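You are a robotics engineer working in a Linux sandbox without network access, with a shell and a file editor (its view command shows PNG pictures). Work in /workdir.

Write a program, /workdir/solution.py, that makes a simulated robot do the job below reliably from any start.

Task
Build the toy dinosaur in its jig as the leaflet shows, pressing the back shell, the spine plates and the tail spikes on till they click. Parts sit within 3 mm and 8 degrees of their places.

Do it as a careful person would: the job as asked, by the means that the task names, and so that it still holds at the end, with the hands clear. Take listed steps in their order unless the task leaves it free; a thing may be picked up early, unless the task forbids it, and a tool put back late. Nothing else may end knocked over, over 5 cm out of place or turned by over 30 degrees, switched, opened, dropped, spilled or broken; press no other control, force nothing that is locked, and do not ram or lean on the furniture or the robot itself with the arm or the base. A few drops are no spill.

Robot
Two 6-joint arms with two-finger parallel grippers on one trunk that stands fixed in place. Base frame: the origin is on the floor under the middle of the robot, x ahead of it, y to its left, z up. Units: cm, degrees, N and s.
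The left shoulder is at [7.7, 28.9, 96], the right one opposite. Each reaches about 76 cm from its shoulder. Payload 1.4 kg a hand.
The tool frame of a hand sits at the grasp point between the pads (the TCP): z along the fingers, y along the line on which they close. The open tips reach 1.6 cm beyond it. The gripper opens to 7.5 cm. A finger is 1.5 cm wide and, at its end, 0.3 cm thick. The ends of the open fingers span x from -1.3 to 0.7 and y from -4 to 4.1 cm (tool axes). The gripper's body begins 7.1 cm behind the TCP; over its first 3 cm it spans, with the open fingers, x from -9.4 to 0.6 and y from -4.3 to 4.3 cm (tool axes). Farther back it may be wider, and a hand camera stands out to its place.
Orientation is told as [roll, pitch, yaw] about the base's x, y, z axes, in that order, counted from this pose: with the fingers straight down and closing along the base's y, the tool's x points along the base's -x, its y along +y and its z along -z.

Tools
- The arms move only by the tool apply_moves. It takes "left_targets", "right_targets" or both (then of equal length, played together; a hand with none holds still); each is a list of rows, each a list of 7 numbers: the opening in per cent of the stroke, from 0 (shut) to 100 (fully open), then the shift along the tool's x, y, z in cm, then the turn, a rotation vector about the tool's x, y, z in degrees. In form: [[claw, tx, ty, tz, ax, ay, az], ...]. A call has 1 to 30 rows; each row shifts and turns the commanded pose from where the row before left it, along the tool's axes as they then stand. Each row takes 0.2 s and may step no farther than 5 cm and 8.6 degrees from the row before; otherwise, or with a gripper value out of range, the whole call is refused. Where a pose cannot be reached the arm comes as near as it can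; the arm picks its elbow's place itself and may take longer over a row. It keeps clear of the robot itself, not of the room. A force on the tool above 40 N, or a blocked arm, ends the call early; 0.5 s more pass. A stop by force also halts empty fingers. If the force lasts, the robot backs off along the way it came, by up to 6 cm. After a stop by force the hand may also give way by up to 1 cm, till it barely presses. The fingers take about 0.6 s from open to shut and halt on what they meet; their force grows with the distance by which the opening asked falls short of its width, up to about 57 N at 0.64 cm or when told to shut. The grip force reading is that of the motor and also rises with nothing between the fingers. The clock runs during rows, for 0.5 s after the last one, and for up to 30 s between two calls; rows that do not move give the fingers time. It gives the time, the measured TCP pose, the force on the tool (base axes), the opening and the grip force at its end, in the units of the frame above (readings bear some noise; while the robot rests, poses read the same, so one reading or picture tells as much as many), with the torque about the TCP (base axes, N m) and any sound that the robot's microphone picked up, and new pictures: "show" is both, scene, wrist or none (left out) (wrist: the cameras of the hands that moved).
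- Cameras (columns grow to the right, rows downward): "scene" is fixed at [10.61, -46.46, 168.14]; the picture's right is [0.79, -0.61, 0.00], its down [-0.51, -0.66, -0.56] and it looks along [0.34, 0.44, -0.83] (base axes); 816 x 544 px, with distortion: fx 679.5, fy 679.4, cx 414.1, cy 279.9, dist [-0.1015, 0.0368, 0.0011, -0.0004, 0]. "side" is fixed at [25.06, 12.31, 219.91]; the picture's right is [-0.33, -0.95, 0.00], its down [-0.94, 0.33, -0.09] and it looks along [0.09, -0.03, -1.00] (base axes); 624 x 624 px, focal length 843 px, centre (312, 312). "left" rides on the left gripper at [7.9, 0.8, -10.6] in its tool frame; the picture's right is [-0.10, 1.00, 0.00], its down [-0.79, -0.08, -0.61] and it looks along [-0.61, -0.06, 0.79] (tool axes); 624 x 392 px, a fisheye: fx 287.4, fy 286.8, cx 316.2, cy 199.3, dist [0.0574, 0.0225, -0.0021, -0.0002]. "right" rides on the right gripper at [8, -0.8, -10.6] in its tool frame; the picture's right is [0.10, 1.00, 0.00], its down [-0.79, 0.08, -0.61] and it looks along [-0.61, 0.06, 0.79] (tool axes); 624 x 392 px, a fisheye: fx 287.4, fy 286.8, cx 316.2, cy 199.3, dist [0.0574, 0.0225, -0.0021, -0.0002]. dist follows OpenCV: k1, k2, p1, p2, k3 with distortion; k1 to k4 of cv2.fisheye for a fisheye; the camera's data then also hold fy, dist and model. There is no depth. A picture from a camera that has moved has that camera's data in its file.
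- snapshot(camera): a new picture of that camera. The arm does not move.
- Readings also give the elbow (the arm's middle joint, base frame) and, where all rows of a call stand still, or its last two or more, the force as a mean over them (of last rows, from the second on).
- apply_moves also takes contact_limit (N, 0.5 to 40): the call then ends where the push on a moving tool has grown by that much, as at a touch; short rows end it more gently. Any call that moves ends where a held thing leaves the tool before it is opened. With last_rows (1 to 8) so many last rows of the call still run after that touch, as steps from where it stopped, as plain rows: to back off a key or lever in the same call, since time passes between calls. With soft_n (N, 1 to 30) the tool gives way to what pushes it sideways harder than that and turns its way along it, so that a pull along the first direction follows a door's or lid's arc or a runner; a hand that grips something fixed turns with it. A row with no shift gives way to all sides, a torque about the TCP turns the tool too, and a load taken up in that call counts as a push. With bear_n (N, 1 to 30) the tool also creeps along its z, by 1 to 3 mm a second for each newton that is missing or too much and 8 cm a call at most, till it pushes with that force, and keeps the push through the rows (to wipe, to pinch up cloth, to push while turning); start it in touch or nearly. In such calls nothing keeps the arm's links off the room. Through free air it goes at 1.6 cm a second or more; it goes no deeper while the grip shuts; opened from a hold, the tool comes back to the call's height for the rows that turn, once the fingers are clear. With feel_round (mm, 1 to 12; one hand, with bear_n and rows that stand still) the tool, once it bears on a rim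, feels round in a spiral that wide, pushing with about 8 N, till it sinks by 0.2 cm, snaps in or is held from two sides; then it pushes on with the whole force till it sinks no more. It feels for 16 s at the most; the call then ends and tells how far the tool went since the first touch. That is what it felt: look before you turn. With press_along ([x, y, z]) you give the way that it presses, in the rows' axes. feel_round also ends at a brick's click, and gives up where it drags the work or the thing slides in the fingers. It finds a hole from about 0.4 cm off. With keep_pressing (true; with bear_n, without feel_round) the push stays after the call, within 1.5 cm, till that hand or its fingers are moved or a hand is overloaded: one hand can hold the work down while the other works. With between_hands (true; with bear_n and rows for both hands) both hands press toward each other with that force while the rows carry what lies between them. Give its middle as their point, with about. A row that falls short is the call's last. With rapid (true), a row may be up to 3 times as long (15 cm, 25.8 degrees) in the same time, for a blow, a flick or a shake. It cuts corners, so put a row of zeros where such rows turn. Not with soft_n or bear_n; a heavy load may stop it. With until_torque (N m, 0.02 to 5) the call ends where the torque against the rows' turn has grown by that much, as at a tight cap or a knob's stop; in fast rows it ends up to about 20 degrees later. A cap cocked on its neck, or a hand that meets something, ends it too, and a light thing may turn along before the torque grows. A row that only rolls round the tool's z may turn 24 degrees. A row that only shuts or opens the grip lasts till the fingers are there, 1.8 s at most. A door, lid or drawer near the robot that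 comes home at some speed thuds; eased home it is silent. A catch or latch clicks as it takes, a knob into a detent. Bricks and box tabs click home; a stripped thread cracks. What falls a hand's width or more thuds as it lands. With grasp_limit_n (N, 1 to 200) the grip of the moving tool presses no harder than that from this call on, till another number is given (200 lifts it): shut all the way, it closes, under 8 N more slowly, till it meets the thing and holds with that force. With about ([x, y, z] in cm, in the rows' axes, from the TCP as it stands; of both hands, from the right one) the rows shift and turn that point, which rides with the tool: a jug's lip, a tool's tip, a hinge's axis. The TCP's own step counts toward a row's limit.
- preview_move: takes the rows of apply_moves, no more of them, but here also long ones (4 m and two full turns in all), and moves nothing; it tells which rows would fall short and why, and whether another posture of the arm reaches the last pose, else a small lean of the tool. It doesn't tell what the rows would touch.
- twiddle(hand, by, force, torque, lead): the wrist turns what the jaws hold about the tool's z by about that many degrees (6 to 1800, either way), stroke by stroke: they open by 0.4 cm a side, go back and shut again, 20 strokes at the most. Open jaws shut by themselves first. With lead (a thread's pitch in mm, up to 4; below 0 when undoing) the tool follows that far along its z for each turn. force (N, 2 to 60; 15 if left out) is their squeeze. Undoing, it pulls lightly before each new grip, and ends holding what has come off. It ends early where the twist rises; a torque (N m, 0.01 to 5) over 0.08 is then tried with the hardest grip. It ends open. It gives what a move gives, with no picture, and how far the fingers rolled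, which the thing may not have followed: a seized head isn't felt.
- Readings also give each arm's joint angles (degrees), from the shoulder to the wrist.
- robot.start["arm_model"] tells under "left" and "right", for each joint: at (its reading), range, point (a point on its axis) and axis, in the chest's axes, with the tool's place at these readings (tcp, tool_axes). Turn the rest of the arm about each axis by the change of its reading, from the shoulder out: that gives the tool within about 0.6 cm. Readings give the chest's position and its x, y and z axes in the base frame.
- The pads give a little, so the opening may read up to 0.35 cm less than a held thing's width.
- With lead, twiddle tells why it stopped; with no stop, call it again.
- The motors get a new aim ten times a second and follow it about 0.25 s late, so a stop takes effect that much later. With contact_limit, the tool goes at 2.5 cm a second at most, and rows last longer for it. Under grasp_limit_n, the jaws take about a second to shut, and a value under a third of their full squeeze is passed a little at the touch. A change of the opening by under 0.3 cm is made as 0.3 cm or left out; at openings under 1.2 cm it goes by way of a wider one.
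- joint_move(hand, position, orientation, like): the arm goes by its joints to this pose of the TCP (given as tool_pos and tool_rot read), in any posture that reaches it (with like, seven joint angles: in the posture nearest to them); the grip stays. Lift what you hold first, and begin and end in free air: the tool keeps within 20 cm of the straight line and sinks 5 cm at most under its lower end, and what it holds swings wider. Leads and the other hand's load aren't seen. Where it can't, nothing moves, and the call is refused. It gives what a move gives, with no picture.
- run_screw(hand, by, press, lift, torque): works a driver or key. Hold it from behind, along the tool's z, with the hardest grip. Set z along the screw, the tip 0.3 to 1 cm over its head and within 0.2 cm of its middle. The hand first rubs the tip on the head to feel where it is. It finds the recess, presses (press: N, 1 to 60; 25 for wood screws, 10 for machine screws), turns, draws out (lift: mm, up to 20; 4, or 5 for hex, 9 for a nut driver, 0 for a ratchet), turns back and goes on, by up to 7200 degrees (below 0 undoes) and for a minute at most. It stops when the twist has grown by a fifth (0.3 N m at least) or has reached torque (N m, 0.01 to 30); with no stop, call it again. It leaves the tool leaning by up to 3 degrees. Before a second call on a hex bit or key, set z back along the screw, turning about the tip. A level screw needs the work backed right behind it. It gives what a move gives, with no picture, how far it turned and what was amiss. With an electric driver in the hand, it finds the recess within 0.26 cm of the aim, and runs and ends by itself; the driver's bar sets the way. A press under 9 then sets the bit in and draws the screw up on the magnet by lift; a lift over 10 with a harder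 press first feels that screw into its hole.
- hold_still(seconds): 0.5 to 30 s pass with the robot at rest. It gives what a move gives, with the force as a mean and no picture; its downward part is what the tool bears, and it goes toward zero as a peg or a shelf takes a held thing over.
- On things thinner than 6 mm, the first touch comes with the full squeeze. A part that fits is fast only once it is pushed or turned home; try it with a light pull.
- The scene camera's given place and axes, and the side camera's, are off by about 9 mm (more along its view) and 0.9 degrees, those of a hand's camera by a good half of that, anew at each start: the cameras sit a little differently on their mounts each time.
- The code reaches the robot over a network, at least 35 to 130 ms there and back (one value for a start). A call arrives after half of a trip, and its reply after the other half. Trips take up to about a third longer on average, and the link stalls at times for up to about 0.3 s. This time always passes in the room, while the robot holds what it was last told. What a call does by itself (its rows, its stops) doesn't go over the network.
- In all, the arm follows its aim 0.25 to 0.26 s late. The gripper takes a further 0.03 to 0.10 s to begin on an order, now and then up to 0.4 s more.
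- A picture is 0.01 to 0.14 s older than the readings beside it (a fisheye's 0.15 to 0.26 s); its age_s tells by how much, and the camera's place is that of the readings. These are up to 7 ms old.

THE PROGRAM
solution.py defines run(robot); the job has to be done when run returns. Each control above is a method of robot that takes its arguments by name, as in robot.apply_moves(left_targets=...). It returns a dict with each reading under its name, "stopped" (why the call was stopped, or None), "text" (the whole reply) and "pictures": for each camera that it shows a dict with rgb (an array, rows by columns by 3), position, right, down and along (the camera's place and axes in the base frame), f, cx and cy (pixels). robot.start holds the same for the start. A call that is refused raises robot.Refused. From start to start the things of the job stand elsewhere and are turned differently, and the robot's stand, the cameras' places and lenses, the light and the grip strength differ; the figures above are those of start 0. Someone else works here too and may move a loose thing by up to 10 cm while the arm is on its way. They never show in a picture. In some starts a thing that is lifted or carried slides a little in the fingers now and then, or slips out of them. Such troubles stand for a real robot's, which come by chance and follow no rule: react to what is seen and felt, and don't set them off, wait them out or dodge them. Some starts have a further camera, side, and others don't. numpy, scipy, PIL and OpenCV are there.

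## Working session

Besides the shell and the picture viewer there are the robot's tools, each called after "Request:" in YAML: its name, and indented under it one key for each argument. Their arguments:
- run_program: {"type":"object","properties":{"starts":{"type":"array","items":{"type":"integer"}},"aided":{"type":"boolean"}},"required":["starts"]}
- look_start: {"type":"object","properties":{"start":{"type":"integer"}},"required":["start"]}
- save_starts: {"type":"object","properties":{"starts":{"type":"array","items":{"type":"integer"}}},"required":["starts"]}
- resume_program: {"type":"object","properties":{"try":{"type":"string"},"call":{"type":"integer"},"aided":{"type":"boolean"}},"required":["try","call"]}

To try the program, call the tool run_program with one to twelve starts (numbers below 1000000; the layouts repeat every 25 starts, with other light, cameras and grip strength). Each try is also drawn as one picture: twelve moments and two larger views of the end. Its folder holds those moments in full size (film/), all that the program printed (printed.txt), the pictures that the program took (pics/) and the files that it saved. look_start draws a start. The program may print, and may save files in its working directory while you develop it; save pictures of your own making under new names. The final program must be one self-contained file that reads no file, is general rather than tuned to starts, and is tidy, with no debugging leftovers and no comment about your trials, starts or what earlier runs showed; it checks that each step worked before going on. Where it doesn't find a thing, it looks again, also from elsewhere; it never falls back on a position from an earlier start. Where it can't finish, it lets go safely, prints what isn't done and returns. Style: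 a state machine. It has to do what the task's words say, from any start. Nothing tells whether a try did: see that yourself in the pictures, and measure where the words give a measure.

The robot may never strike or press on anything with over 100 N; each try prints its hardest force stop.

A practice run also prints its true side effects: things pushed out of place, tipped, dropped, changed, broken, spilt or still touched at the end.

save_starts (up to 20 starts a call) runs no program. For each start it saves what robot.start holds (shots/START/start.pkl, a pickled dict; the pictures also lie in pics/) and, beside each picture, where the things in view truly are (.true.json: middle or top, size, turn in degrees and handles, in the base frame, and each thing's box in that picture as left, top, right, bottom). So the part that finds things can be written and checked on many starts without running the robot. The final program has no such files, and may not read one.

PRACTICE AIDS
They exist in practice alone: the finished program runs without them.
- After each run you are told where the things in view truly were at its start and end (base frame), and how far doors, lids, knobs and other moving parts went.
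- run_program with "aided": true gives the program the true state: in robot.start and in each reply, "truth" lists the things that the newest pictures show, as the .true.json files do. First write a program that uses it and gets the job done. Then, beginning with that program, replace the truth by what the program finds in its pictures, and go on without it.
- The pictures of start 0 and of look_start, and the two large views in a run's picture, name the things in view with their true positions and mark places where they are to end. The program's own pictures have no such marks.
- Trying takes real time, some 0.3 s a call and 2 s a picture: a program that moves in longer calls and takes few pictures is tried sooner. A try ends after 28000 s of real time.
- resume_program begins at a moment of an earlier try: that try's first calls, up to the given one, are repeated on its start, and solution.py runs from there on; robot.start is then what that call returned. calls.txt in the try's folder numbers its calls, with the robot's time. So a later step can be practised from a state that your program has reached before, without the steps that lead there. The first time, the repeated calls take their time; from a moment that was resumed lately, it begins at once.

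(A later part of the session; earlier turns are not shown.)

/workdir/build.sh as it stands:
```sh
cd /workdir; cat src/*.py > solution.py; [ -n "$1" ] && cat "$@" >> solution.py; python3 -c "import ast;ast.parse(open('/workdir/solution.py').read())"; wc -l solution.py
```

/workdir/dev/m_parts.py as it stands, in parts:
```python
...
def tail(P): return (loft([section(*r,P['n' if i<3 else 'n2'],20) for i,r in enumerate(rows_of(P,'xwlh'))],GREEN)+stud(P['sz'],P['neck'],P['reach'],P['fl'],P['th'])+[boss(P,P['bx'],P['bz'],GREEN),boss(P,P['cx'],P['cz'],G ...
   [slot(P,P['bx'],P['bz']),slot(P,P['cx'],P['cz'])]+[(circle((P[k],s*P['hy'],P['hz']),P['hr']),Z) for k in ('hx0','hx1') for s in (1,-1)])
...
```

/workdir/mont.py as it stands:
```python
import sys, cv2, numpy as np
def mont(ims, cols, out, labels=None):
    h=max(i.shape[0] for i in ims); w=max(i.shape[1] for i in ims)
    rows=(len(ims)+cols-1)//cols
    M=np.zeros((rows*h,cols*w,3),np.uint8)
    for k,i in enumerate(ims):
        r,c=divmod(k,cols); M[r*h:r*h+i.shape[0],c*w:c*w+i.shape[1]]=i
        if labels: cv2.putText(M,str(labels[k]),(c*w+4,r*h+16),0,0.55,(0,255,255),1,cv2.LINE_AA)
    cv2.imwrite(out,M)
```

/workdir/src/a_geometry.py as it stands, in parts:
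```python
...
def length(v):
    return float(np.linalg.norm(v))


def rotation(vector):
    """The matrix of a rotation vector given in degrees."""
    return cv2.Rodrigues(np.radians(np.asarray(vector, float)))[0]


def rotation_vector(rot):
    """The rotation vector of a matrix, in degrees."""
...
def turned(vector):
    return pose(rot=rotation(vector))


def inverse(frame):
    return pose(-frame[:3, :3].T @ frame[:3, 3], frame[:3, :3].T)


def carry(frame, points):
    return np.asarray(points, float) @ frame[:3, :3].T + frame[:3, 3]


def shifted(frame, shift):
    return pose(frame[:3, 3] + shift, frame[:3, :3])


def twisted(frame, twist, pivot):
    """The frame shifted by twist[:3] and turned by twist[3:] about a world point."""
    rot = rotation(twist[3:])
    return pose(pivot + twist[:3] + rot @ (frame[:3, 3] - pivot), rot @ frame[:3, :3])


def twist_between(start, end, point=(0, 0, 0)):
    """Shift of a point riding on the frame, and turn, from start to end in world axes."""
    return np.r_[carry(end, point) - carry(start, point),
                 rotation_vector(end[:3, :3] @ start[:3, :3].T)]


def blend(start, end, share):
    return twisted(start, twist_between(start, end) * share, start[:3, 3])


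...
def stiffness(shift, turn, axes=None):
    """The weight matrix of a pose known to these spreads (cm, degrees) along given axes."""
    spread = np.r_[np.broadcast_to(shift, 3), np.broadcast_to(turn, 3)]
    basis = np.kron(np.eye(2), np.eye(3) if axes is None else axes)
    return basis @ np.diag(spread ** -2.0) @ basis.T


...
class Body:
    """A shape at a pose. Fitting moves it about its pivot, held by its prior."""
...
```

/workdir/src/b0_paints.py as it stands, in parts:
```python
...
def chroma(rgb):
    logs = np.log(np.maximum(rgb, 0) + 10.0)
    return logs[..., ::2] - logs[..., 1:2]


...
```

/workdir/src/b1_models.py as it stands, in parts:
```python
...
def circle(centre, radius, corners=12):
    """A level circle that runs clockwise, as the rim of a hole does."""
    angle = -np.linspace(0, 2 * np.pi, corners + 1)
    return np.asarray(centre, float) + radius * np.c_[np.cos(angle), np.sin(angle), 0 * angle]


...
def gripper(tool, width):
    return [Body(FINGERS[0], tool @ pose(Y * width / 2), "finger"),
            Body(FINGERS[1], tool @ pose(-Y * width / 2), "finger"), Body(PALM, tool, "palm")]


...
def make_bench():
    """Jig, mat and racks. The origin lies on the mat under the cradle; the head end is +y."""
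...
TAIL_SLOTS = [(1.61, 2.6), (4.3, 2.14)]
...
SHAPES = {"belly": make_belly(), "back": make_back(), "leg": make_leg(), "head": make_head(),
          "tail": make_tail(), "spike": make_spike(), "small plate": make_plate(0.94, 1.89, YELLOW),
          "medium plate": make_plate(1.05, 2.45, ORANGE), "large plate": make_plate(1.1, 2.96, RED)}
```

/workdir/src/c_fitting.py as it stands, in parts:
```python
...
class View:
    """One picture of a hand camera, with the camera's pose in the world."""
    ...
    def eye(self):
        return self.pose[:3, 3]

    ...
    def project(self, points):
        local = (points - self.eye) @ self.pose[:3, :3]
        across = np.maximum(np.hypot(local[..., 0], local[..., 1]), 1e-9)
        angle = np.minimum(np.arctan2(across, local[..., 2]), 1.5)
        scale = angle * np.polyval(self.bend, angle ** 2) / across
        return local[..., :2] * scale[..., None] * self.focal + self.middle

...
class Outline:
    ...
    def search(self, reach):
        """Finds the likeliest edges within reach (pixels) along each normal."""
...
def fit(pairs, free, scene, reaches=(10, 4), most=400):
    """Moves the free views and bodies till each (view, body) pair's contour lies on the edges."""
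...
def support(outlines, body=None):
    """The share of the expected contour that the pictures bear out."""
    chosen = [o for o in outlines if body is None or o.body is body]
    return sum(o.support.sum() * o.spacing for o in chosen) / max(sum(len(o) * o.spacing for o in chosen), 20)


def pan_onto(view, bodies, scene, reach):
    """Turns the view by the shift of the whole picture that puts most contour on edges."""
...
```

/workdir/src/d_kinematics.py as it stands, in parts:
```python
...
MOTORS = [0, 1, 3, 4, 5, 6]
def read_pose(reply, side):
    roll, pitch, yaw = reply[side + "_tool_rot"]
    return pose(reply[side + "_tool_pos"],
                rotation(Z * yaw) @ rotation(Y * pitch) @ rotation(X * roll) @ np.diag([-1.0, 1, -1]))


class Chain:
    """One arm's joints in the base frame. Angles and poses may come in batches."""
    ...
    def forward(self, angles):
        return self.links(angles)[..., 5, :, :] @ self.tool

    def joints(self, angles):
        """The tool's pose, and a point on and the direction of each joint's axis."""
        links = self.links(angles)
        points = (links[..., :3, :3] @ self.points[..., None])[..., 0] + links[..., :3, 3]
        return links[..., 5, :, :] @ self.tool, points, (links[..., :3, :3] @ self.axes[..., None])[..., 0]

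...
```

```bash
cd /workdir && cat > src/e_arm.py <<'E'


# ---------------------------------------------------------------- arms

JOINT_STIFFNESS = np.radians([8000, 8000, 8000, 1000, 1000, 1000])  # N cm per degree
GEAR_PLAY = 0.15
STROKE = 7.5
ROW_SHIFT, ROW_TURN = 3.5, 8.0


class Calibration:
    """Where the tool truly is at given joint readings: a Kalman filter on the arm's flaws.

    Each joint has an offset, a passing drift, a flex under gravity and gear play.
    The arm's base and the tool each have a small twist besides.
    """

    DRIFT = np.array([0.08, 0.08, 0.1, 0.12, 0.1, 0.1])

    def __init__(self, chain, base):
        self.chain, self.base, self.tip = chain, base, np.eye(4)
        self.flaws = np.array([np.zeros(6), np.zeros(6), [0, 0.02, 0.015, 0.05, 0.05, 0],
                               [-GEAR_PLAY, 0, 0, 0, -0.07, -0.05]])
        self.covariance = np.diag(np.r_[0.8, 0.8, 0.8, 3, 3, 3, self.DRIFT, 0, 0.01, 0.01, 0.02, 0.02, 0,
                                        0.04, 0, 0, 0, 0.04, 0.04, 2.5, 2.5, 1.2, 0.4, 0.8, 1.5,
                                        0.15, 0.15, 0.15, 0.4, 0.4, 0.4] ** 2)
        self.angles, self.play = chain.home, np.zeros(6)

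    def _terms(self, angles):
        tool, points, axes = self.chain.joints(angles)
        masses = np.repeat((tool[..., :3, 3] - 9 * tool[..., :3, 2])[..., None, :], 6, -2)
        masses[..., 1, :] = (masses[..., 1, :] + points[..., 2, :]) / 2
        load = (axes * np.cross(masses - points, -Z)).sum(-1)
        return np.stack(np.broadcast_arrays(1.0, 1.0, load, self.play), -2)

    def _bend(self, angles):
        return (self.flaws * self._terms(angles)).sum(-2)

    def tool(self, angles):
        return self.base @ self.chain.forward(angles + self._bend(angles)) @ self.tip

    def solve(self, goal, near=None):
        """Joint readings that put the tool at a pose in the world, and by how much they miss it."""
        bent, miss = self.chain.solve(inverse(self.base) @ goal @ inverse(self.tip), near)
        return bent - self._bend(bent - self._bend(bent)), miss

    def advance(self, angles):
        """Takes in a new reading."""
        moved, self.angles = angles - self.angles, angles
        self.play = np.clip(self.play + moved / GEAR_PLAY, -1, 1)
        keep = np.ones(len(self.covariance))
        keep[6:12] = np.exp(-np.abs(moved) / 10 - 0.02)
        self.flaws[1] *= keep[6:12]
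        self.covariance *= np.outer(keep, keep)
        self.covariance[6:12, 6:12] += np.diag(self.DRIFT ** 2 * (1 - keep[6:12] ** 2))

    def _sensitivity(self):
        tool, shoulder = self.tool(self.angles), carry(self.base, self.chain.points[0])
        jacobian = np.kron(np.eye(2), self.base[:3, :3]) @ self.chain.jacobian(self.angles + self._bend(self.angles))[1]
        base = np.eye(6)
        base[:3, 3:] = np.radians(np.cross(np.eye(3), tool[:3, 3] - shoulder)).T
        return np.hstack([*(jacobian * term for term in self._terms(self.angles)), base,
                          np.kron(np.eye(2), tool[:3, :3])])

    def doubt(self):
        """The covariance of the tool's pose."""
        sensitivity = self._sensitivity()
        return sensitivity @ self.covariance @ sensitivity.T + np.linalg.inv(stiffness(0.04, 0.12))

    def learn(self, tool, covariance):
        """Takes in the tool's pose as fitted to a picture, with doubt() as its prior."""
        doubt = self.doubt()
        gain = self.covariance @ self._sensitivity().T @ np.linalg.inv(doubt)
        step = gain @ twist_between(self.tool(self.angles), tool)
        self.covariance -= gain @ (doubt - covariance) @ gain.T
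        self.flaws += step[:24].reshape(4, 6)
        self.base = twisted(self.base, step[24:30], carry(self.base, self.chain.points[0]))
        self.tip = self.tip @ pose(step[30:33], rotation(step[33:]))


def camera_pose(picture):
    left, _, right = np.linalg.svd(np.array([picture["right"], picture["down"], picture["along"]]).T)
    return pose(picture["position"], left @ right)


class Arm:
    """Moves one hand by its joints and keeps track of where it is and what it holds."""

    def __init__(self, robot, side, base):
        self.robot, self.side = robot, side
        self.chain = Chain(robot.start, side)
        self.calibration = Calibration(self.chain, base)
        self.mount = inverse(read_pose(robot.start, side)) @ camera_pose(robot.start["pictures"][side])
        self.balance = np.zeros(2)
        self.opening = STROKE
        self.held = None
        self.lag = np.zeros(6)
        self.read(robot.start)
        self.command = self.angles

    @property
    def angles(self):
        return self.calibration.angles

    @property
    def pose(self):
        """The tool's pose in the world, as last seen and carried on by the readings."""
        return self.calibration.tool(self.angles) @ self.correction

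    def read(self, reply):
        self.reply, self.width = reply, reply[self.side + "_width"]
        rough = np.array(reply[self.side + "_joint angles"])[MOTORS]
        angles = self.chain.solve(read_pose(reply, self.side), rough)[0]
        if np.abs(angles - self.angles).max() > 3 or not hasattr(self, "correction"):
            self.correction = np.eye(4)
        self.calibration.advance(angles)

    def solve(self, goal):
        return self.calibration.solve(goal @ inverse(self.correction), self.angles)[0]

    def follow(self, postures, pace=1.0, **options):
        """Commands the joints through these postures. Returns whether they got to the last."""
        rows, reached = [], []
        for posture in postures:
            start = reached[-1] if reached else self.command
            count = 1
            while True:
                between = np.linspace(start, posture, count + 1)
                frames = self.chain.forward(between)
                steps = [inverse(a) @ b for a, b in zip(frames, frames[1:])]
                steps = np.array([np.r_[step[:3, 3], rotation_vector(step[:3, :3])] for step in steps])
                excess = (np.linalg.norm(steps.reshape(-1, 2, 3), axis=2) / [ROW_SHIFT, ROW_TURN]).max() / pace
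                if excess <= 1:
                    break
                count = int(count * excess) + 1
            rows += [[100 * self.opening / STROKE, *step] for step in steps.round(5).tolist()]
            reached += list(between[1:])
        for first in range(0, len(rows), 30):
            self.read(self.robot.apply_moves(**{self.side + "_targets": rows[first:first + 30]},
                                             **{"show": "none", **options}))
            self.command = reached[min(first + 30, len(rows)) - 1]
            if self.reply["stopped"] or "out of reach" in self.reply["text"]:
                self.command = self.angles + self.lag
                return False
        return True

    def resync(self):
        """In free air, makes the robot's commanded pose the one that is reckoned with here."""
        frame = self.chain.forward(self.command)
        rot = frame[:3, :3] @ np.diag([-1.0, 1, -1])
        turns = np.degrees([np.arctan2(rot[2, 1], rot[2, 2]), -np.arcsin(rot[2, 0]), np.arctan2(rot[1, 0], rot[0, 0])])
        self.read(self.robot.joint_move(hand=self.side, position=frame[:3, 3].tolist(), orientation=turns.tolist(),
                                        like=np.insert(self.command, 2, 0).tolist()))

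    def line(self, goal):
        """Postures along the straight line from the tool's pose to the goal."""
        twist = twist_between(self.pose, goal)
        count = int(max(length(twist[:3]) / 1.5, length(twist[3:]) / 6)) + 1
        return self.solve(np.array([blend(self.pose, goal, (k + 1) / count) for k in range(count)]))

    def step(self, goal, gain=0.6, **options):
        """Goes straight to the goal, ahead of it by the lag that the joints have lately shown."""
        arrived = self.follow(self.line(goal) + self.lag, **options)
        self.lag += gain * (self.command - self.angles - self.lag)
        return arrived

    def settle(self, goal, across, upward=0.15, point=(0, 0, 0), tries=6):
        """Steps to the goal till a point of the tool lies this near to where it should."""
        for _ in range(tries):
            miss = twist_between(self.pose, goal, point)
            if length(miss[:2]) < across and abs(miss[2]) < upward and length(miss[3:]) < 1:
                return True
            self.step(goal)
        return False

    def pushing(self, force, point):
        """By how much the command must lead the joints to press with a force at a point of the tool."""
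        tool, jacobian = self.chain.jacobian(self.angles)
        force = self.calibration.base[:3, :3].T @ force
        torque = np.cross(tool[:3, :3] @ point, force)
        return (np.degrees(force @ jacobian[:3]) + torque @ jacobian[3:]) / JOINT_STIFFNESS

    def grip(self, opening, **options):
        self.opening = float(np.clip(opening, 0, STROKE))
        return self.follow([self.command] * 2, **options)

    def view(self):
        """A new picture, from where the camera is believed to be."""
        self.follow([self.command], show="wrist")
        view = View(self.reply["pictures"][self.side], self.calibration.tool(self.angles) @ self.mount, self.balance)
        view.pivot = inverse(self.mount)[:3, 3]
        view.riders = gripper(inverse(self.mount), self.width)
        return view

    def calibrate_mount(self):
        """Finds where the camera sits on the hand, from the fingers at several openings."""
        weights = stiffness(0.5, 0.4)
        for opening in (STROKE, 5.0, 3.0, 1.5):
            self.grip(opening)
            view = self.view()
            view.pose, view.riders = self.mount, []
            view.prior = (self.mount, weights)
            fingers = gripper(np.eye(4), self.width)
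            fit([(view, finger) for finger in fingers[:2]], [view], fingers, (20, 10, 4, 3))
            self.mount, weights = view.pose, np.linalg.inv(view.covariance)
E
cat > ex/t0.py <<'E'

import pickle
np.set_printoptions(precision=2,suppress=True,linewidth=170)
def grey_balance(rgb):
    c=chroma(rgb[::3,::3].astype(float)).reshape(-1,2); b=rgb[::3,::3].mean(2).ravel()
    c=c[(b>90)&(b<235)]; m=np.zeros(2)
    for r in (.2,.12,.07,.05):
        k=np.linalg.norm(c-m,axis=1)<r
        if k.sum()>50: m=np.median(c[k],0)
    return m
def draw(view,outlines,scale=3,box=None,gamma=.8):
    if box is None:
        P=np.vstack([view.project(carry(o.body.pose,o.points)) for o in outlines]); box=np.r_[P.min(0)-8,P.max(0)+8]
    x0,y0,x1,y1=np.clip(box,0,[624,392,624,392]).astype(int)
    im=(255*(view.image[y0:y1,x0:x1,::-1].clip(0,255)/255)**gamma).astype(np.uint8)
    if scale>20: scale=scale/max(im.shape[:2])
    im=cv2.resize(im,None,fx=scale,fy=scale,interpolation=cv2.INTER_CUBIC)
    for o in outlines:
        for p,s in zip(view.project(carry(o.body.pose,o.points)),o.support):
            q=((p-[x0,y0]+.5)*scale-.5)*16
            cv2.circle(im,(int(q[0]),int(q[1])),14,(255,255,0) if s>.3 else (0,0,255),-1,cv2.LINE_AA,4)
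    return im
BENCH=make_bench(); PARTS=[]; COUNT=[0]
def look(arm,subjects=(),name=''):
    view=arm.view(); doubt=arm.calibration.doubt(); view.prior=(view.pose,np.linalg.inv(doubt))
    scene=BENCH+[p for p in PARTS if p is not arm.held]; before=view.pose
    if arm.held: view.riders.append(Body(arm.held.shape,inverse(arm.mount)@arm.grasp))
    rough=np.sqrt(np.diag(doubt)).max()>.5
    if rough: pan_onto(view,BENCH,scene,50)
    for s in subjects: s.prior=(s.pose,s.hold)
    O=fit([(view,b) for b in BENCH],[view],scene,(20,10,5) if rough else (6,))
    if subjects: O=fit([(view,b) for b in BENCH+list(subjects)],[view,*subjects],scene,(10,4,3))
    tool=view.pose@inverse(arm.mount); arm.calibration.learn(tool,view.covariance)
    arm.correction=inverse(arm.calibration.tool(arm.angles))@tool
    msg='look %d %s sup %.2f d %s'%(COUNT[0],name,support(O),twist_between(before,view.pose,view.pivot))
    for s in subjects: msg+=' | %s %.2f %s'%(s.name,support(O,s),twist_between(s.prior[0],s.pose))
    if arm.held:
        h=arm.held; view.riders.pop(); h.pose=tool@arm.grasp; h.prior=(h.pose,stiffness([.1,.03,.1],[.5,3,.5],tool[:3,:3]))
        H=fit([(view,h)],[h],scene,(6,3,3)); O+=H; g=inverse(tool)@h.pose; msg+=' | held %.2f %s'%(support(H),twist_between(arm.grasp,g)); arm.seen_grasp=g
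    print(msg); cv2.imwrite('d%03d_%s.png'%(COUNT[0],name),draw(view,O,5,(236,140,396,280))); COUNT[0]+=1
    return view
def part(kind,frame,hold):
    b=Body(SHAPES[kind],frame,kind); b.hold=hold; PARTS.append(b); return b
def goto(arm,goal):
    arm.follow([arm.solve(goal)+arm.lag]); arm.step(goal)
DOWN=np.diag([-1.,1,-1,1])
E
cat > ex/e4.py <<'E'
def run(robot):
    jig=np.array([36,9.75,72.8])
    arm=Arm(robot,'right',pose(-jig)); arm.balance=grey_balance(robot.start['pictures']['right']['rgb'])
    left=Arm(robot,'left',pose(-jig)); left.follow([np.array([-30,5,100,70,90,0.])])
    arm.resync(); m0=arm.mount; arm.calibrate_mount(); print('mount',twist_between(m0,arm.mount))
    S=SHAPES['tail']; tail=part('tail',pose(np.array([25.2,-1.1,74.1])-jig,rotation(Z*-111))@pose(-S.centre),stiffness([.3,.3,.03],[.7,.7,3]))
    PL=[('small plate',0,5),('large plate',0,0),('medium plate',0,-5),('small plate',0,-10),('medium plate',-5.5,5),('small plate',-5.5,0),('small plate',-5.5,-5),('medium plate',-5.5,-10)]
    P=[part(k,pose((10.5+dx,-30.76+dy,1.2),rotation(Z*90)),stiffness(.03,1)) for k,dx,dy in PL]
    look(arm); p=P[4]
    G=p.pose@pose(Z*2.1)@DOWN; arm.opening=2.5
    goto(arm,shifted(G,Z*10)); look(arm,name='high'); goto(arm,shifted(G,Z*3.5)); look(arm,[p],'hover')
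    G=p.pose@pose(Z*2.1)@DOWN
    for h in (1.5,.6): arm.step(shifted(G,Z*h))
    print(arm.settle(G,.07)); look(arm,[p],'at')
    arm.grip(0); print('width',arm.width,arm.reply['right_grasp_force']); look(arm,[p],'shut')
    arm.held=p; arm.grasp=inverse(arm.pose)@p.pose; print('grasp',twist_between(inverse(pose(Z*2.1)@DOWN),arm.grasp))
    for h in (.4,.8,1.5,4): arm.step(shifted(G,Z*h)); print(twist_between(shifted(G,Z*h),arm.pose),arm.reply['right_wrist_force'])
    look(arm,name='lifted')
    seat=lambda:tail.pose@pose((TAIL_SLOTS[0][0],0,TAIL_SLOTS[0][1]))@turned(Z*180)
    goal=lambda h:shifted(seat(),Z*h)@inverse(arm.grasp)
    goto(arm,shifted(G,Z*9)); goto(arm,goal(7)); look(arm,[tail],'over'); arm.step(goal(2.5)); look(arm,[tail],'near')
    tip=carry(arm.grasp,(0,0,-.7))
    rel=lambda:twist_between(np.eye(4),inverse(seat())@arm.pose@arm.grasp,(0,0,-.7))+[0,0,-.7,0,0,0]
    for h in (1.6,1.2): arm.step(goal(h))
    print(arm.settle(goal(1.0),.05,.1,tip)); look(arm,[tail],'hover'); print(rel())
    for h in (1.0,.85,.7,.55,.4,.25,.1): arm.step(goal(h)); print(h,rel(),arm.reply['right_wrist_force'])
    look(arm,[tail],'touch'); print(rel())
    base=arm.command
    for f in (2,4,6,9,12,16,20):
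        arm.follow([base+arm.pushing(-Z*f,tip)]*2); print(f,rel(),arm.reply['right_wrist_force'],[k for k in arm.reply if 'sound' in k or 'heard' in k],arm.reply['stopped'])
        if 'click' in arm.reply['text']: print(arm.reply['text'][-300:]); break
    look(arm,[tail],'pressed'); print(rel())
    arm.follow([base]); look(arm,[tail],'eased'); print(rel())
    arm.grip(2); arm.held=None; p.pose=seat(); p.hold=stiffness(.2,3); look(arm,[tail,p],'open'); arm.step(shifted(arm.pose,Z*3)); look(arm,[tail,p],'up'); print(twist_between(np.eye(4),inverse(seat())@p.pose))
E
bash build.sh ex/t0.py ex/e4.py
```

```text
994 solution.py
```

Request:
run_program:
  starts: [11]

```text
start 11: the program ran to its end; ended at 68 s after 66 calls; force stops 0; side effects: none; picture: runs/011_start11/film.png
truly, at the start (base frame, cm): belly shell middle [24.8, 22.1, 74.1], turned -78.0 degrees; dinosaur leg middle [36.2, 39.7, 75.6], turned -87.0 degrees; dinosaur leg middle [19.0, 37.9, 75.6], turned 31.0 degrees; dinosaur leg middle [49.1, 13.4, 75.6], turned 125.0 degrees; dinosaur leg middle [46.3, 24.0, 75.6], turned -111.0 degrees; dinosaur head middle [28.3, -21.8, 74.1], turned -104.0 degrees; dinosaur tail middle [25.2, -1.1, 74.1], turned -111.0 degrees; back shell middle [47.9, 36.4, 74.9], turned -103.0 degrees; small spine plate middle [41.0, -21.0, 74.6], turned -90.0 degrees; medium spine plate middle [41.0, -31.0, 74.9], turned -90.0 degrees; large spine plate middle [46.5, -21.0, 75.2], turned -90.0 degrees; medium spine plate middle [41.0, -16.0, 74.9], turned -90.0 degrees; small spine plate middle [46.5, -16.0, 74.6], turned -90.0 degrees; medium spine plate middle [46.5, -26.0, 74.9], turned -90.0 degrees; small spine plate middle [41.0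, -26.0, 74.6], turned -90.0 degrees; small spine plate middle [46.5, -31.0, 74.6], turned -90.0 degrees
truly, at the end (base frame, cm): belly shell middle [24.8, 22.1, 74.1], turned -78.0 degrees; dinosaur leg middle [36.2, 39.7, 75.6], turned -87.0 degrees; dinosaur leg middle [19.0, 37.9, 75.6], turned 31.0 degrees; dinosaur leg middle [49.1, 13.4, 75.6], turned 125.0 degrees; dinosaur leg middle [46.3, 24.0, 75.6], turned -111.0 degrees; dinosaur head middle [28.3, -21.8, 74.1], turned -104.0 degrees; dinosaur tail middle [25.2, -1.3, 74.1], turned -112.0 degrees; back shell middle [47.9, 36.4, 74.9], turned -103.0 degrees; small spine plate middle [41.0, -21.0, 74.6], turned -90.0 degrees; medium spine plate middle [41.0, -31.0, 74.9], turned -90.0 degrees; large spine plate middle [46.5, -21.0, 75.2], turned -90.0 degrees; medium spine plate middle [26.7, 2.6, 76.3], turned -113.0 degrees; small spine plate middle [46.5, -16.0, 74.6], turned -90.0 degrees; medium spine plate middle [46.5, -26.0, 74.9], turned -90.0 degrees; small spine plate middle [41.0, -26.0, 74.6], turned -90.0 degrees; small spine plate middle [46.5, -31.0, 74.6], turned -90.0 degrees
ok 5 lifted sup 0.78 d [ 0.    0.03 -0.12  0.05  0.03  0.06] | held 0.60 [-0.03 -0.02 -0.01  0.11 -1.69 -0.03]
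look 6 over sup 0.87 d [-0.41 -0.36 -0.05 -0.34 -0.11  0.04] | tail 0.88 [ 0.02 -0.08 -0.05 -0.33  0.3  -0.2 ] | held 0.54 [-0.02 -0.01 -0.   -0.07 -1.86  0.05]
look 7 near sup 0.85 d [ 0.06  0.01 -0.   -0.1   0.03 -0.03] | tail 0.87 [-0.    0.    0.02  0.22  0.05  0.  ] | held 0.63 [-0.04 -0.03  0.03  0.07 -3.54  0.05]
False
look 8 hover sup 0.83 d [ 0.01  0.01 -0.02 -0.07  0.02  0.09] | tail 0.89 [ 0.01  0.01  0.02  0.29 -0.1  -0.04] | held 0.56 [-0.02 -0.03  0.    0.1  -1.57  0.03]
[ 0.08 -0.05  0.26 -0.07  0.28  0.04]
1.0 [ 0.08 -0.05  0.26 -0.08  0.28 -0.  ] [-0.1, 0.6, 1.0]
0.85 [ 0.14 -0.06  0.14 -0.1  -0.02  0.  ] [0.9, 1.9, 1.5]
0.7 [ 0.07 -0.05 -0.01 -0.1   0.08 -0.02] [1.4, 2.5, 0.7]
0.55 [ 0.07 -0.05 -0.01 -0.1  -0.02 -0.02] [1.4, 3.7, 2.7]
0.4 [ 0.11 -0.06 -0.16 -0.11 -0.12 -0.01] [0.4, 1.3, 1.6]
0.25 [ 0.05 -0.05 -0.36 -0.13 -0.32 -0.03] [0.3, 1.1, 1.3]
0.1 [-0.02 -0.05 -0.56 -0.14 -0.42 -0.07] [0.0, 1.2, 0.5]
look 9 touch sup 0.82 d [-0.   -0.   -0.02 -0.1  -0.01  0.14] | tail 0.87 [ 0.08 -0.05  0.01  0.15 -0.17 -0.8 ] | held 0.59 [-0.   -0.02  0.01  0.17 -0.24 -0.05]
[-0.02  0.03 -0.58 -0.07 -0.16  0.83]
2 [-0.07  0.05 -0.67  0.    0.03  0.9 ] [-2.0, -4.5, 3.7] [] None
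4 [-0.04  0.07 -0.68  0.05 -0.06  0.88] [-0.6, -1.9, 6.6] [] None
6 [-0.07  0.07 -0.73  0.05  0.03  0.86] [-1.2, -1.4, 7.1] [] None
9 [-0.09  0.09 -0.79  0.13  0.03  0.9 ] [-2.1, -2.7, 9.7] [] None
12 [-0.08  0.12 -0.83  0.23  0.13  0.85] [0.3, 1.0, 13.1] [] None
16 [-0.11  0.12 -1.01  0.22  0.13  0.83] [-0.6, 0.1, 16.2] ['heard'] None
20 [-0.14  0.22 -1.06  0.53  0.12  0.89] [-0.7, 1.7, 19.1] [] None
look 10 pressed sup 0.82 d [ 0.18  0.03  0.32 -0.06 -0.46  0.02] | tail 0.87 [-0.04 -0.07 -0.04 -0.17  0.13  0.02] | held 0.55 [-0.01 -0.02  0.01  0.22 -0.48 -0.05]
[ 0.02  0.04 -0.71  0.04 -0.25  0.81]
look 11 eased sup 0.82 d [-0.06 -0.08 -0.13 -0.12  0.14 -0.05] | tail 0.88 [ 0.   -0.02  0.02  0.14 -0.2  -0.05] | held 0.55 [-0.   -0.02  0.01  0.17 -0.11 -0.03]
[ 0.01  0.05 -0.69  0.21  0.04  0.85]
look 12 open sup 0.82 d [-0.02 -0.03 -0.07 -0.03  0.05 -0.01] | tail 0.86 [ 0.01 -0.01  0.    0.01  0.   -0.05] | medium plate 0.74 [-0.   -0.02  0.01 -0.4   0.18 -0.85]
look 13 up sup 0.83 d [-0.06  0.06 -0.16  0.08  0.07  0.01] | tail 0.86 [-0.    0.01 -0.   -0.    0.01  0.05] | medium plate 0.81 [ 0.   -0.01 -0.   -0.22 -0.04 -0.71]
[-0.03 -0.01  0.01 -0.13  0.62 -1.56]
```

```bash
cd /workdir/runs/011_start11 && head -16 printed.txt; grep -i -n "heard\|click" -r . --include=*.txt | head; python3 -c "
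import cv2,glob,numpy as np
f=sorted(glob.glob('d0*.png')); ims=[cv2.resize(cv2.imread(f[i]),None,fx=.6,fy=.6,interpolation=cv2.INTER_AREA) for i in (3,4,5,8,9,10)]
cv2.imwrite('/workdir/v/a.png',np.vstack([np.hstack(ims[:3]),np.hstack(ims[3:])]))"; tail -15 calls.txt | cut -c1-200
```

```text
mount [ 0.1  -0.48  0.21 -0.3  -0.43 -0.27]
look 0  sup 0.80 d [ 0.05 -0.79  0.24 -1.6   4.49 -0.86]
look 1 high sup 0.80 d [ 0.43 -0.25  0.08 -0.15 -0.15  0.18]
look 2 hover sup 0.79 d [ 0.06 -0.06  0.07 -0.07 -0.1   0.05] | medium plate 0.85 [-0.07  0.02  0.01  0.13  1.57  0.15]
True
look 3 at sup 0.75 d [ 0.03 -0.02  0.05 -0.12 -0.06  0.14] | medium plate 0.61 [-0.05 -0.01 -0.    0.08  1.11  2.01]
width 0.39 53.9
look 4 shut sup 0.76 d [ 0.06 -0.02 -0.   -0.03 -0.09  0.02] | medium plate 0.60 [ 0.02  0.    0.   -0.14  0.01  0.28]
grasp [-0.01  0.04  0.01 -1.33 -0.09 -2.07]
[-0.01 -0.02 -0.35 -0.21 -0.11  0.38] [0.4, 0.1, -0.5]
[-0.06 -0.04 -0.67 -0.31  0.09  0.4 ] [0.7, 0.5, 0.1]
[-0.15  0.03 -0.63 -0.22  0.78  0.31] [2.4, 1.6, -2.6]
[-0.56 -0.16 -0.36 -0.4   1.23  0.21] [2.4, 2.1, -4.3]
look 5 lifted sup 0.78 d [ 0.    0.03 -0.12  0.05  0.03  0.06] | held 0.60 [-0.03 -0.02 -0.01  0.11 -1.69 -0.03]
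look 6 over sup 0.87 d [-0.41 -0.36 -0.05 -0.34 -0.11  0.04] | tail 0.88 [ 0.02 -0.08 -0.05 -0.33  0.3  -0.2 ] | held 0.54 [-0.02 -0.01 -0.   -0.07 -1.86  0.05]
look 7 near sup 0.85 d [ 0.06  0.01 -0.   -0.1   0.03 -0.03] | tail 0.87 [-0.    0.    0.02  0.22  0.05  0.  ] | held 0.63 [-0.04 -0.03  0.03  0.07 -3.54  0.05]
./printed.txt:34:16 [-0.11  0.12 -1.01  0.22  0.13  0.83] [-0.6, 0.1, 16.2] ['heard'] None
52 53.2 s apply_moves
53 54.4 s apply_moves
54 55.4 s apply_moves
55 56.4 s apply_moves
56 57.5 s apply_moves
57 58.5 s apply_moves
58 59.5 s apply_moves
59 60.5 s apply_moves
60 61.3 s apply_moves
61 62.5 s apply_moves
62 63.4 s apply_moves
63 64.7 s apply_moves
64 65.5 s apply_moves
65 66.8 s apply_moves
66 67.7 s apply_moves
```

View /workdir/v/a.png

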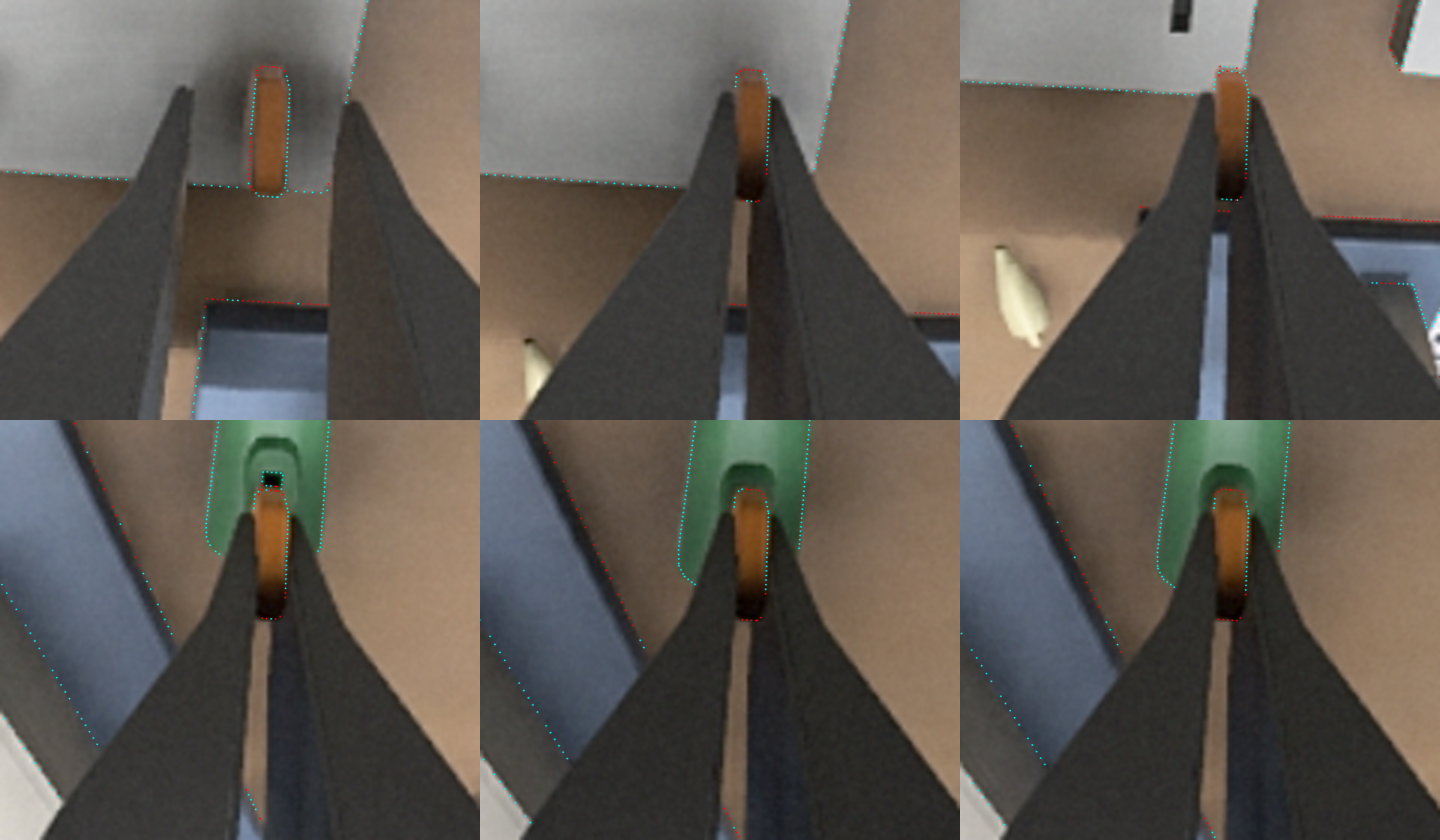

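```bash
cd /workdir
cat > ex/e5.py <<'E'
def run(robot):
    arm=Arm(robot,'right',np.eye(4)); left=Arm(robot,'left',np.eye(4)); left.follow([np.array([-30,5,100,70,90,0.])]); print(left.pose[:3,3],left.reply['stopped'])
    T0=pose((30,-20,85))@DOWN; arm.command=arm.chain.solve(T0)[0]; arm.resync()
    out=[]; texts={}
    rng=np.random.default_rng(0)
    while len(out)<260:
        T=pose(rng.uniform((8,-60,73),(24,15,100)),rotation(Z*rng.uniform(-130,130))@rotation(Y*rng.uniform(-45,45)))@DOWN
        q,m=arm.chain.solve(T)
        if m>.01 or (q<arm.chain.low+3).any() or (q>arm.chain.high-3).any(): continue
        F=arm.chain.forward(np.linspace(arm.command,q,13)); rows=[]
        for a,b in zip(F,F[1:]): d=inverse(a)@b; rows.append([100,*d[:3,3].tolist(),*rotation_vector(d[:3,:3]).tolist()])
        t=robot.preview_move(right_targets=rows)['text']; out.append((np.linspace(arm.command,q,13),t))
        if 'short' in t and len(texts)<3: texts[t]=1; print(t[:600])
    pickle.dump(out,open('prev.pkl','wb'))
E
bash build.sh ex/t0.py ex/e5.py
```

```text
974 solution.py
```

Request:
run_program:
  starts: [11]

```text
start 11: the program ran to its end; ended at 32 s after 262 calls; force stops 0; side effects: none; picture: runs/012_start11/film.png
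truly, at the start (base frame, cm): belly shell middle [24.8, 22.1, 74.1], turned -78.0 degrees; dinosaur leg middle [36.2, 39.7, 75.6], turned -87.0 degrees; dinosaur leg middle [19.0, 37.9, 75.6], turned 31.0 degrees; dinosaur leg middle [49.1, 13.4, 75.6], turned 125.0 degrees; dinosaur leg middle [46.3, 24.0, 75.6], turned -111.0 degrees; dinosaur head middle [28.3, -21.8, 74.1], turned -104.0 degrees; dinosaur tail middle [25.2, -1.1, 74.1], turned -111.0 degrees; back shell middle [47.9, 36.4, 74.9], turned -103.0 degrees; small spine plate middle [41.0, -21.0, 74.6], turned -90.0 degrees; medium spine plate middle [41.0, -31.0, 74.9], turned -90.0 degrees; large spine plate middle [46.5, -21.0, 75.2], turned -90.0 degrees; medium spine plate middle [41.0, -16.0, 74.9], turned -90.0 degrees; small spine plate middle [46.5, -16.0, 74.6], turned -90.0 degrees; medium spine plate middle [46.5, -26.0, 74.9], turned -90.0 degrees; small spine plate middle [41.0, -26.0, 74.6], turned -90.0 degrees; small spine plate middle [46.5, -31.0, 74.6], turned -90.0 degrees
truly, at the end (base frame, cm): belly shell middle [24.8, 22.1, 74.1], turned -78.0 degrees; dinosaur leg middle [36.2, 39.7, 75.6], turned -87.0 degrees; dinosaur leg middle [19.0, 37.9, 75.6], turned 31.0 degrees; dinosaur leg middle [49.1, 13.4, 75.6], turned 125.0 degrees; dinosaur leg middle [46.3, 24.0, 75.6], turned -111.0 degrees; dinosaur head middle [28.3, -21.8, 74.1], turned -104.0 degrees; dinosaur tail middle [25.2, -1.1, 74.1], turned -111.0 degrees; back shell middle [47.9, 36.4, 74.9], turned -103.0 degrees; small spine plate middle [41.0, -21.0, 74.6], turned -90.0 degrees; medium spine plate middle [41.0, -31.0, 74.9], turned -90.0 degrees; large spine plate middle [46.5, -21.0, 75.2],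 turned -90.0 degrees; medium spine plate middle [41.0, -16.0, 74.9], turned -90.0 degrees; small spine plate middle [46.5, -16.0, 74.6], turned -90.0 degrees; medium spine plate middle [46.5, -26.0, 74.9], turned -90.0 degrees; small spine plate middle [41.0, -26.0, 74.6], turned -90.0 degrees; small spine plate middle [46.5, -31.0, 74.6], turned -90.0 degrees
[29.85 43.49 97.18] None
right hand would fall short: row 9, 10, 11, 12 (row 9: the arm would meet the robot's body; short by 1.0 cm and 5.0 degrees; no clear posture reaches the last pose from here; it does with the tool turned by [24.0, -18.0, 0.0] degrees about the base axes)
right hand would fall short: row 10, 11, 12 (row 10: the arm would meet the robot's body; short by 0.5 cm and 2.0 degrees; no clear posture reaches the last pose from here)
right hand would fall short: row 12 (row 12: the arm would meet the robot's body; short by 1.3 cm and 10.0 degrees; no clear posture reaches the last pose from here)
```

```bash
cd /workdir/dev && cat > beam.py <<'E'
from lib import *
import re,collections
from scipy.optimize import differential_evolution
out=pickle.load(open('../runs/012_start11/prev.pkl','rb')); st=pickle.load(open('../shots/11/start.pkl','rb')); K=Chain(st,'right')
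Q=[];Lb=[];why=collections.Counter()
for q,t in out:
    m=re.search(r'\(row (\d+): ([^;]*);',t)
    if not m: Q+=list(q[6:]);Lb+=[0]*7; continue
    k=int(m.group(1)); why[m.group(2)]+=1
    if 'body' not in m.group(2): continue
    Q+=list(q[max(k-3,0):k+1]); Lb+=[0]*(k-max(k-3,0))+[1]
print(why); Q=np.array(Q);Lb=np.array(Lb); T=K.forward(Q)
cam=T[:,:3,:3]@[8,-.8,-10.6]+T[:,:3,3]; _,P,A=K.joints(Q)
for i in np.nonzero(Lb)[0][:45]: print('tcp',T[i,:3,3].round(0),'cam',cam[i].round(0),'palm',(T[i,:3,:3]@[-4.4,0,-9]+T[i,:3,3]).round(0),'j5',P[i,4].round(0),'j4',P[i,3].round(0))
pickle.dump((Q,Lb),open('beam.pkl','wb'))
E
python3 beam.py; python3 -c "
import cv2,numpy as np
ims=[cv2.imread('/workdir/shots/%d/pics/'%s+f) for s,f in ((11,'000_scene.png'),(11,'000_side.png'))]
ims[1]=cv2.resize(ims[1],(544,544)); cv2.imwrite('/workdir/v/a.png',np.hstack(ims))" || ls /workdir/shots/11/pics
```

```text
Counter({"the arm would meet the robot's body": 122})
tcp [ 22. -38.  75.] cam [ 21. -34.  88.] palm [ 21. -46.  82.] j5 [ 23. -51.  88.] j4 [ 22. -50.  97.]
tcp [ 21. -29.  78.] cam [ 16. -36.  89.] palm [ 24. -26.  87.] j5 [ 28. -25.  94.] j4 [ 24. -26. 102.]
tcp [ 13. -24.  97.] cam [ 18. -33. 106.] palm [ 12. -21. 107.] j5 [ 15. -20. 115.] j4 [ 12. -23. 122.]
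tcp [ 21. -34.  89.] cam [ 13. -30.  99.] palm [ 24. -36.  99.] j5 [ 27. -36. 107.] j4 [ 22. -35. 114.]
tcp [ 18. -44.  77.] cam [  9. -48.  85.] palm [ 20. -44.  86.] j5 [ 21. -48.  94.] j4 [ 19. -45. 101.]
tcp [21.  7. 85.] cam [24. -0. 96.] palm [19. 11. 94.] j5 [ 20.  15. 102.] j4 [ 19.  11. 109.]
tcp [ 20. -23.  87.] cam [ 18. -32.  97.] palm [ 21. -20.  97.] j5 [ 24. -19. 105.] j4 [ 20. -21. 112.]
tcp [21.  6. 76.] cam [19. -6. 80.] palm [22.  5. 86.] j5 [22.  4. 94.] j4 [19. -3. 98.]
tcp [22.  9. 77.] cam [22. -4. 81.] palm [22.  7. 87.] j5 [24.  5. 95.] j4 [20. -1. 99.]
tcp [ 19. -21.  86.] cam [ 15. -25.  98.] palm [ 22. -16.  94.] j5 [ 25. -12. 101.] j4 [ 23. -14. 109.]
tcp [ 21. -22.  79.] cam [ 13. -28.  88.] palm [ 23. -21.  89.] j5 [ 25. -20.  97.] j4 [ 21. -22. 104.]
tcp [ 20. -26.  87.] cam [ 17. -38.  91.] palm [ 20. -27.  97.] j5 [ 23. -32. 104.] j4 [ 19. -31. 111.]
tcp [17.  5. 77.] cam [16.  2. 90.] palm [22. 11. 83.] j5 [26. 16. 88.] j4 [26. 16. 97.]
tcp [ 16. -30.  93.] cam [  9. -29. 104.] palm [ 21. -31. 101.] j5 [ 26. -32. 108.] j4 [ 23. -31. 116.]
tcp [ 18. -39.  86.] cam [ 16. -38.  99.] palm [ 26. -41.  92.] j5 [ 33. -43.  96.] j4 [ 33. -43. 105.]
tcp [ 20. -27.  81.] cam [ 15. -31.  93.] palm [ 24. -22.  89.] j5 [ 28. -20.  96.] j4 [ 25. -21. 104.]
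tcp [18. -7. 78.] cam [10. -5. 88.] palm [22. -7. 88.] j5 [23. -3. 95.] j4 [ 21.  -6. 103.]
tcp [ 20. -26.  82.] cam [ 15. -22.  94.] palm [ 23. -31.  89.] j5 [ 28. -33.  96.] j4 [ 25. -33. 104.]
tcp [ 18. -17.  87.] cam [ 11. -15.  99.] palm [ 22. -20.  95.] j5 [ 27. -19. 103.] j4 [ 24. -20. 110.]
tcp [ 19. -18.  83.] cam [ 14. -22.  95.] palm [ 24. -15.  92.] j5 [ 28. -12.  99.] j4 [ 25. -14. 107.]
tcp [ 13. -37.  88.] cam [  9. -41. 100.] palm [ 19. -34.  96.] j5 [ 24. -35. 103.] j4 [ 21. -34. 111.]
tcp [ 19. -21.  95.] cam [ 10. -28. 102.] palm [ 19. -21. 105.] j5 [ 20. -20. 114.] j4 [ 15. -24. 119.]
tcp [ 24. -26.  94.] cam [ 12. -27. 100.] palm [ 24. -27. 104.] j5 [ 24. -26. 112.] j4 [ 17. -27. 117.]
tcp [ 20. -14.  82.] cam [ 16. -21.  92.] palm [ 23. -10.  91.] j5 [25. -8. 99.] j4 [ 22. -11. 106.]
tcp [ 18. -30.  87.] cam [ 14. -28.  99.] palm [ 22. -35.  94.] j5 [ 27. -38. 101.] j4 [ 25. -37. 109.]
tcp [ 10. -39.  93.] cam [ 10. -40. 106.] palm [ 19. -36.  97.] j5 [ 26. -36. 102.] j4 [ 27. -36. 110.]
tcp [ 19. -30.  82.] cam [ 15. -26.  94.] palm [ 23. -35.  90.] j5 [ 27. -37.  97.] j4 [ 24. -36. 105.]
tcp [17.  2. 81.] cam [12. -3. 93.] palm [22.  5. 90.] j5 [24.  9. 97.] j4 [ 22.   6. 105.]
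tcp [ 18. -21.  83.] cam [  9. -16.  91.] palm [ 21. -20.  92.] j5 [ 23. -16. 100.] j4 [ 20. -19. 107.]
tcp [18.  6. 84.] cam [11.  7. 96.] palm [22.  3. 93.] j5 [ 25.   6. 100.] j4 [ 23.   2. 108.]
tcp [20. -9. 82.] cam [ 19. -20.  90.] palm [21. -8. 92.] j5 [ 23.  -7. 100.] j4 [ 20. -11. 107.]
tcp [ 16. -31.  77.] cam [ 10. -30.  88.] palm [ 22. -33.  85.] j5 [ 27. -34.  92.] j4 [ 25. -34.  99.]
tcp [ 19. -28.  77.] cam [ 17. -31.  90.] palm [ 24. -23.  83.] j5 [ 30. -19.  89.] j4 [ 29. -20.  97.]
tcp [ 19. -11.  83.] cam [ 17. -16.  95.] palm [22. -5. 91.] j5 [24.  0. 98.] j4 [ 23.  -2. 106.]
tcp [ 20. -21.  86.] cam [ 18. -18.  98.] palm [ 22. -28.  92.] j5 [ 27. -31.  99.] j4 [ 24. -31. 106.]
tcp [20. -3. 79.] cam [13.  3. 88.] palm [23. -5. 89.] j5 [24. -0. 96.] j4 [ 22.  -3. 104.]
tcp [ 17. -25.  95.] cam [ 15. -24. 108.] palm [ 18. -33. 100.] j5 [ 22. -39. 106.] j4 [ 21. -38. 114.]
tcp [ 20. -30.  83.] cam [ 12. -26.  93.] palm [ 23. -32.  92.] j5 [ 26. -32. 100.] j4 [ 22. -32. 107.]
tcp [ 16. -11.  80.] cam [ 12. -13.  93.] palm [23. -9. 88.] j5 [28. -6. 94.] j4 [ 27.  -8. 102.]
tcp [20. -8. 85.] cam [ 20. -16.  95.] palm [21. -4. 94.] j5 [ 23.  -1. 102.] j4 [ 21.  -5. 109.]
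tcp [17.  6. 80.] cam [11.  4. 92.] palm [23.  7. 88.] j5 [25. 11. 96.] j4 [ 24.   8. 103.]
tcp [20.  4. 77.] cam [11.  3. 86.] palm [23.  4. 86.] j5 [23.  8. 94.] j4 [ 22.   4. 101.]
tcp [ 20. -25.  82.] cam [ 20. -26.  95.] palm [ 24. -17.  87.] j5 [ 29. -12.  92.] j4 [ 29. -12. 100.]
tcp [ 18. -15.  83.] cam [ 13. -20.  95.] palm [ 22. -11.  92.] j5 [25. -8. 99.] j4 [ 23. -10. 107.]
tcp [17.  9. 83.] cam [ 6. 11. 91.] palm [18.  8. 93.] j5 [ 17.  13. 100.] j4 [ 17.  10. 107.]
```

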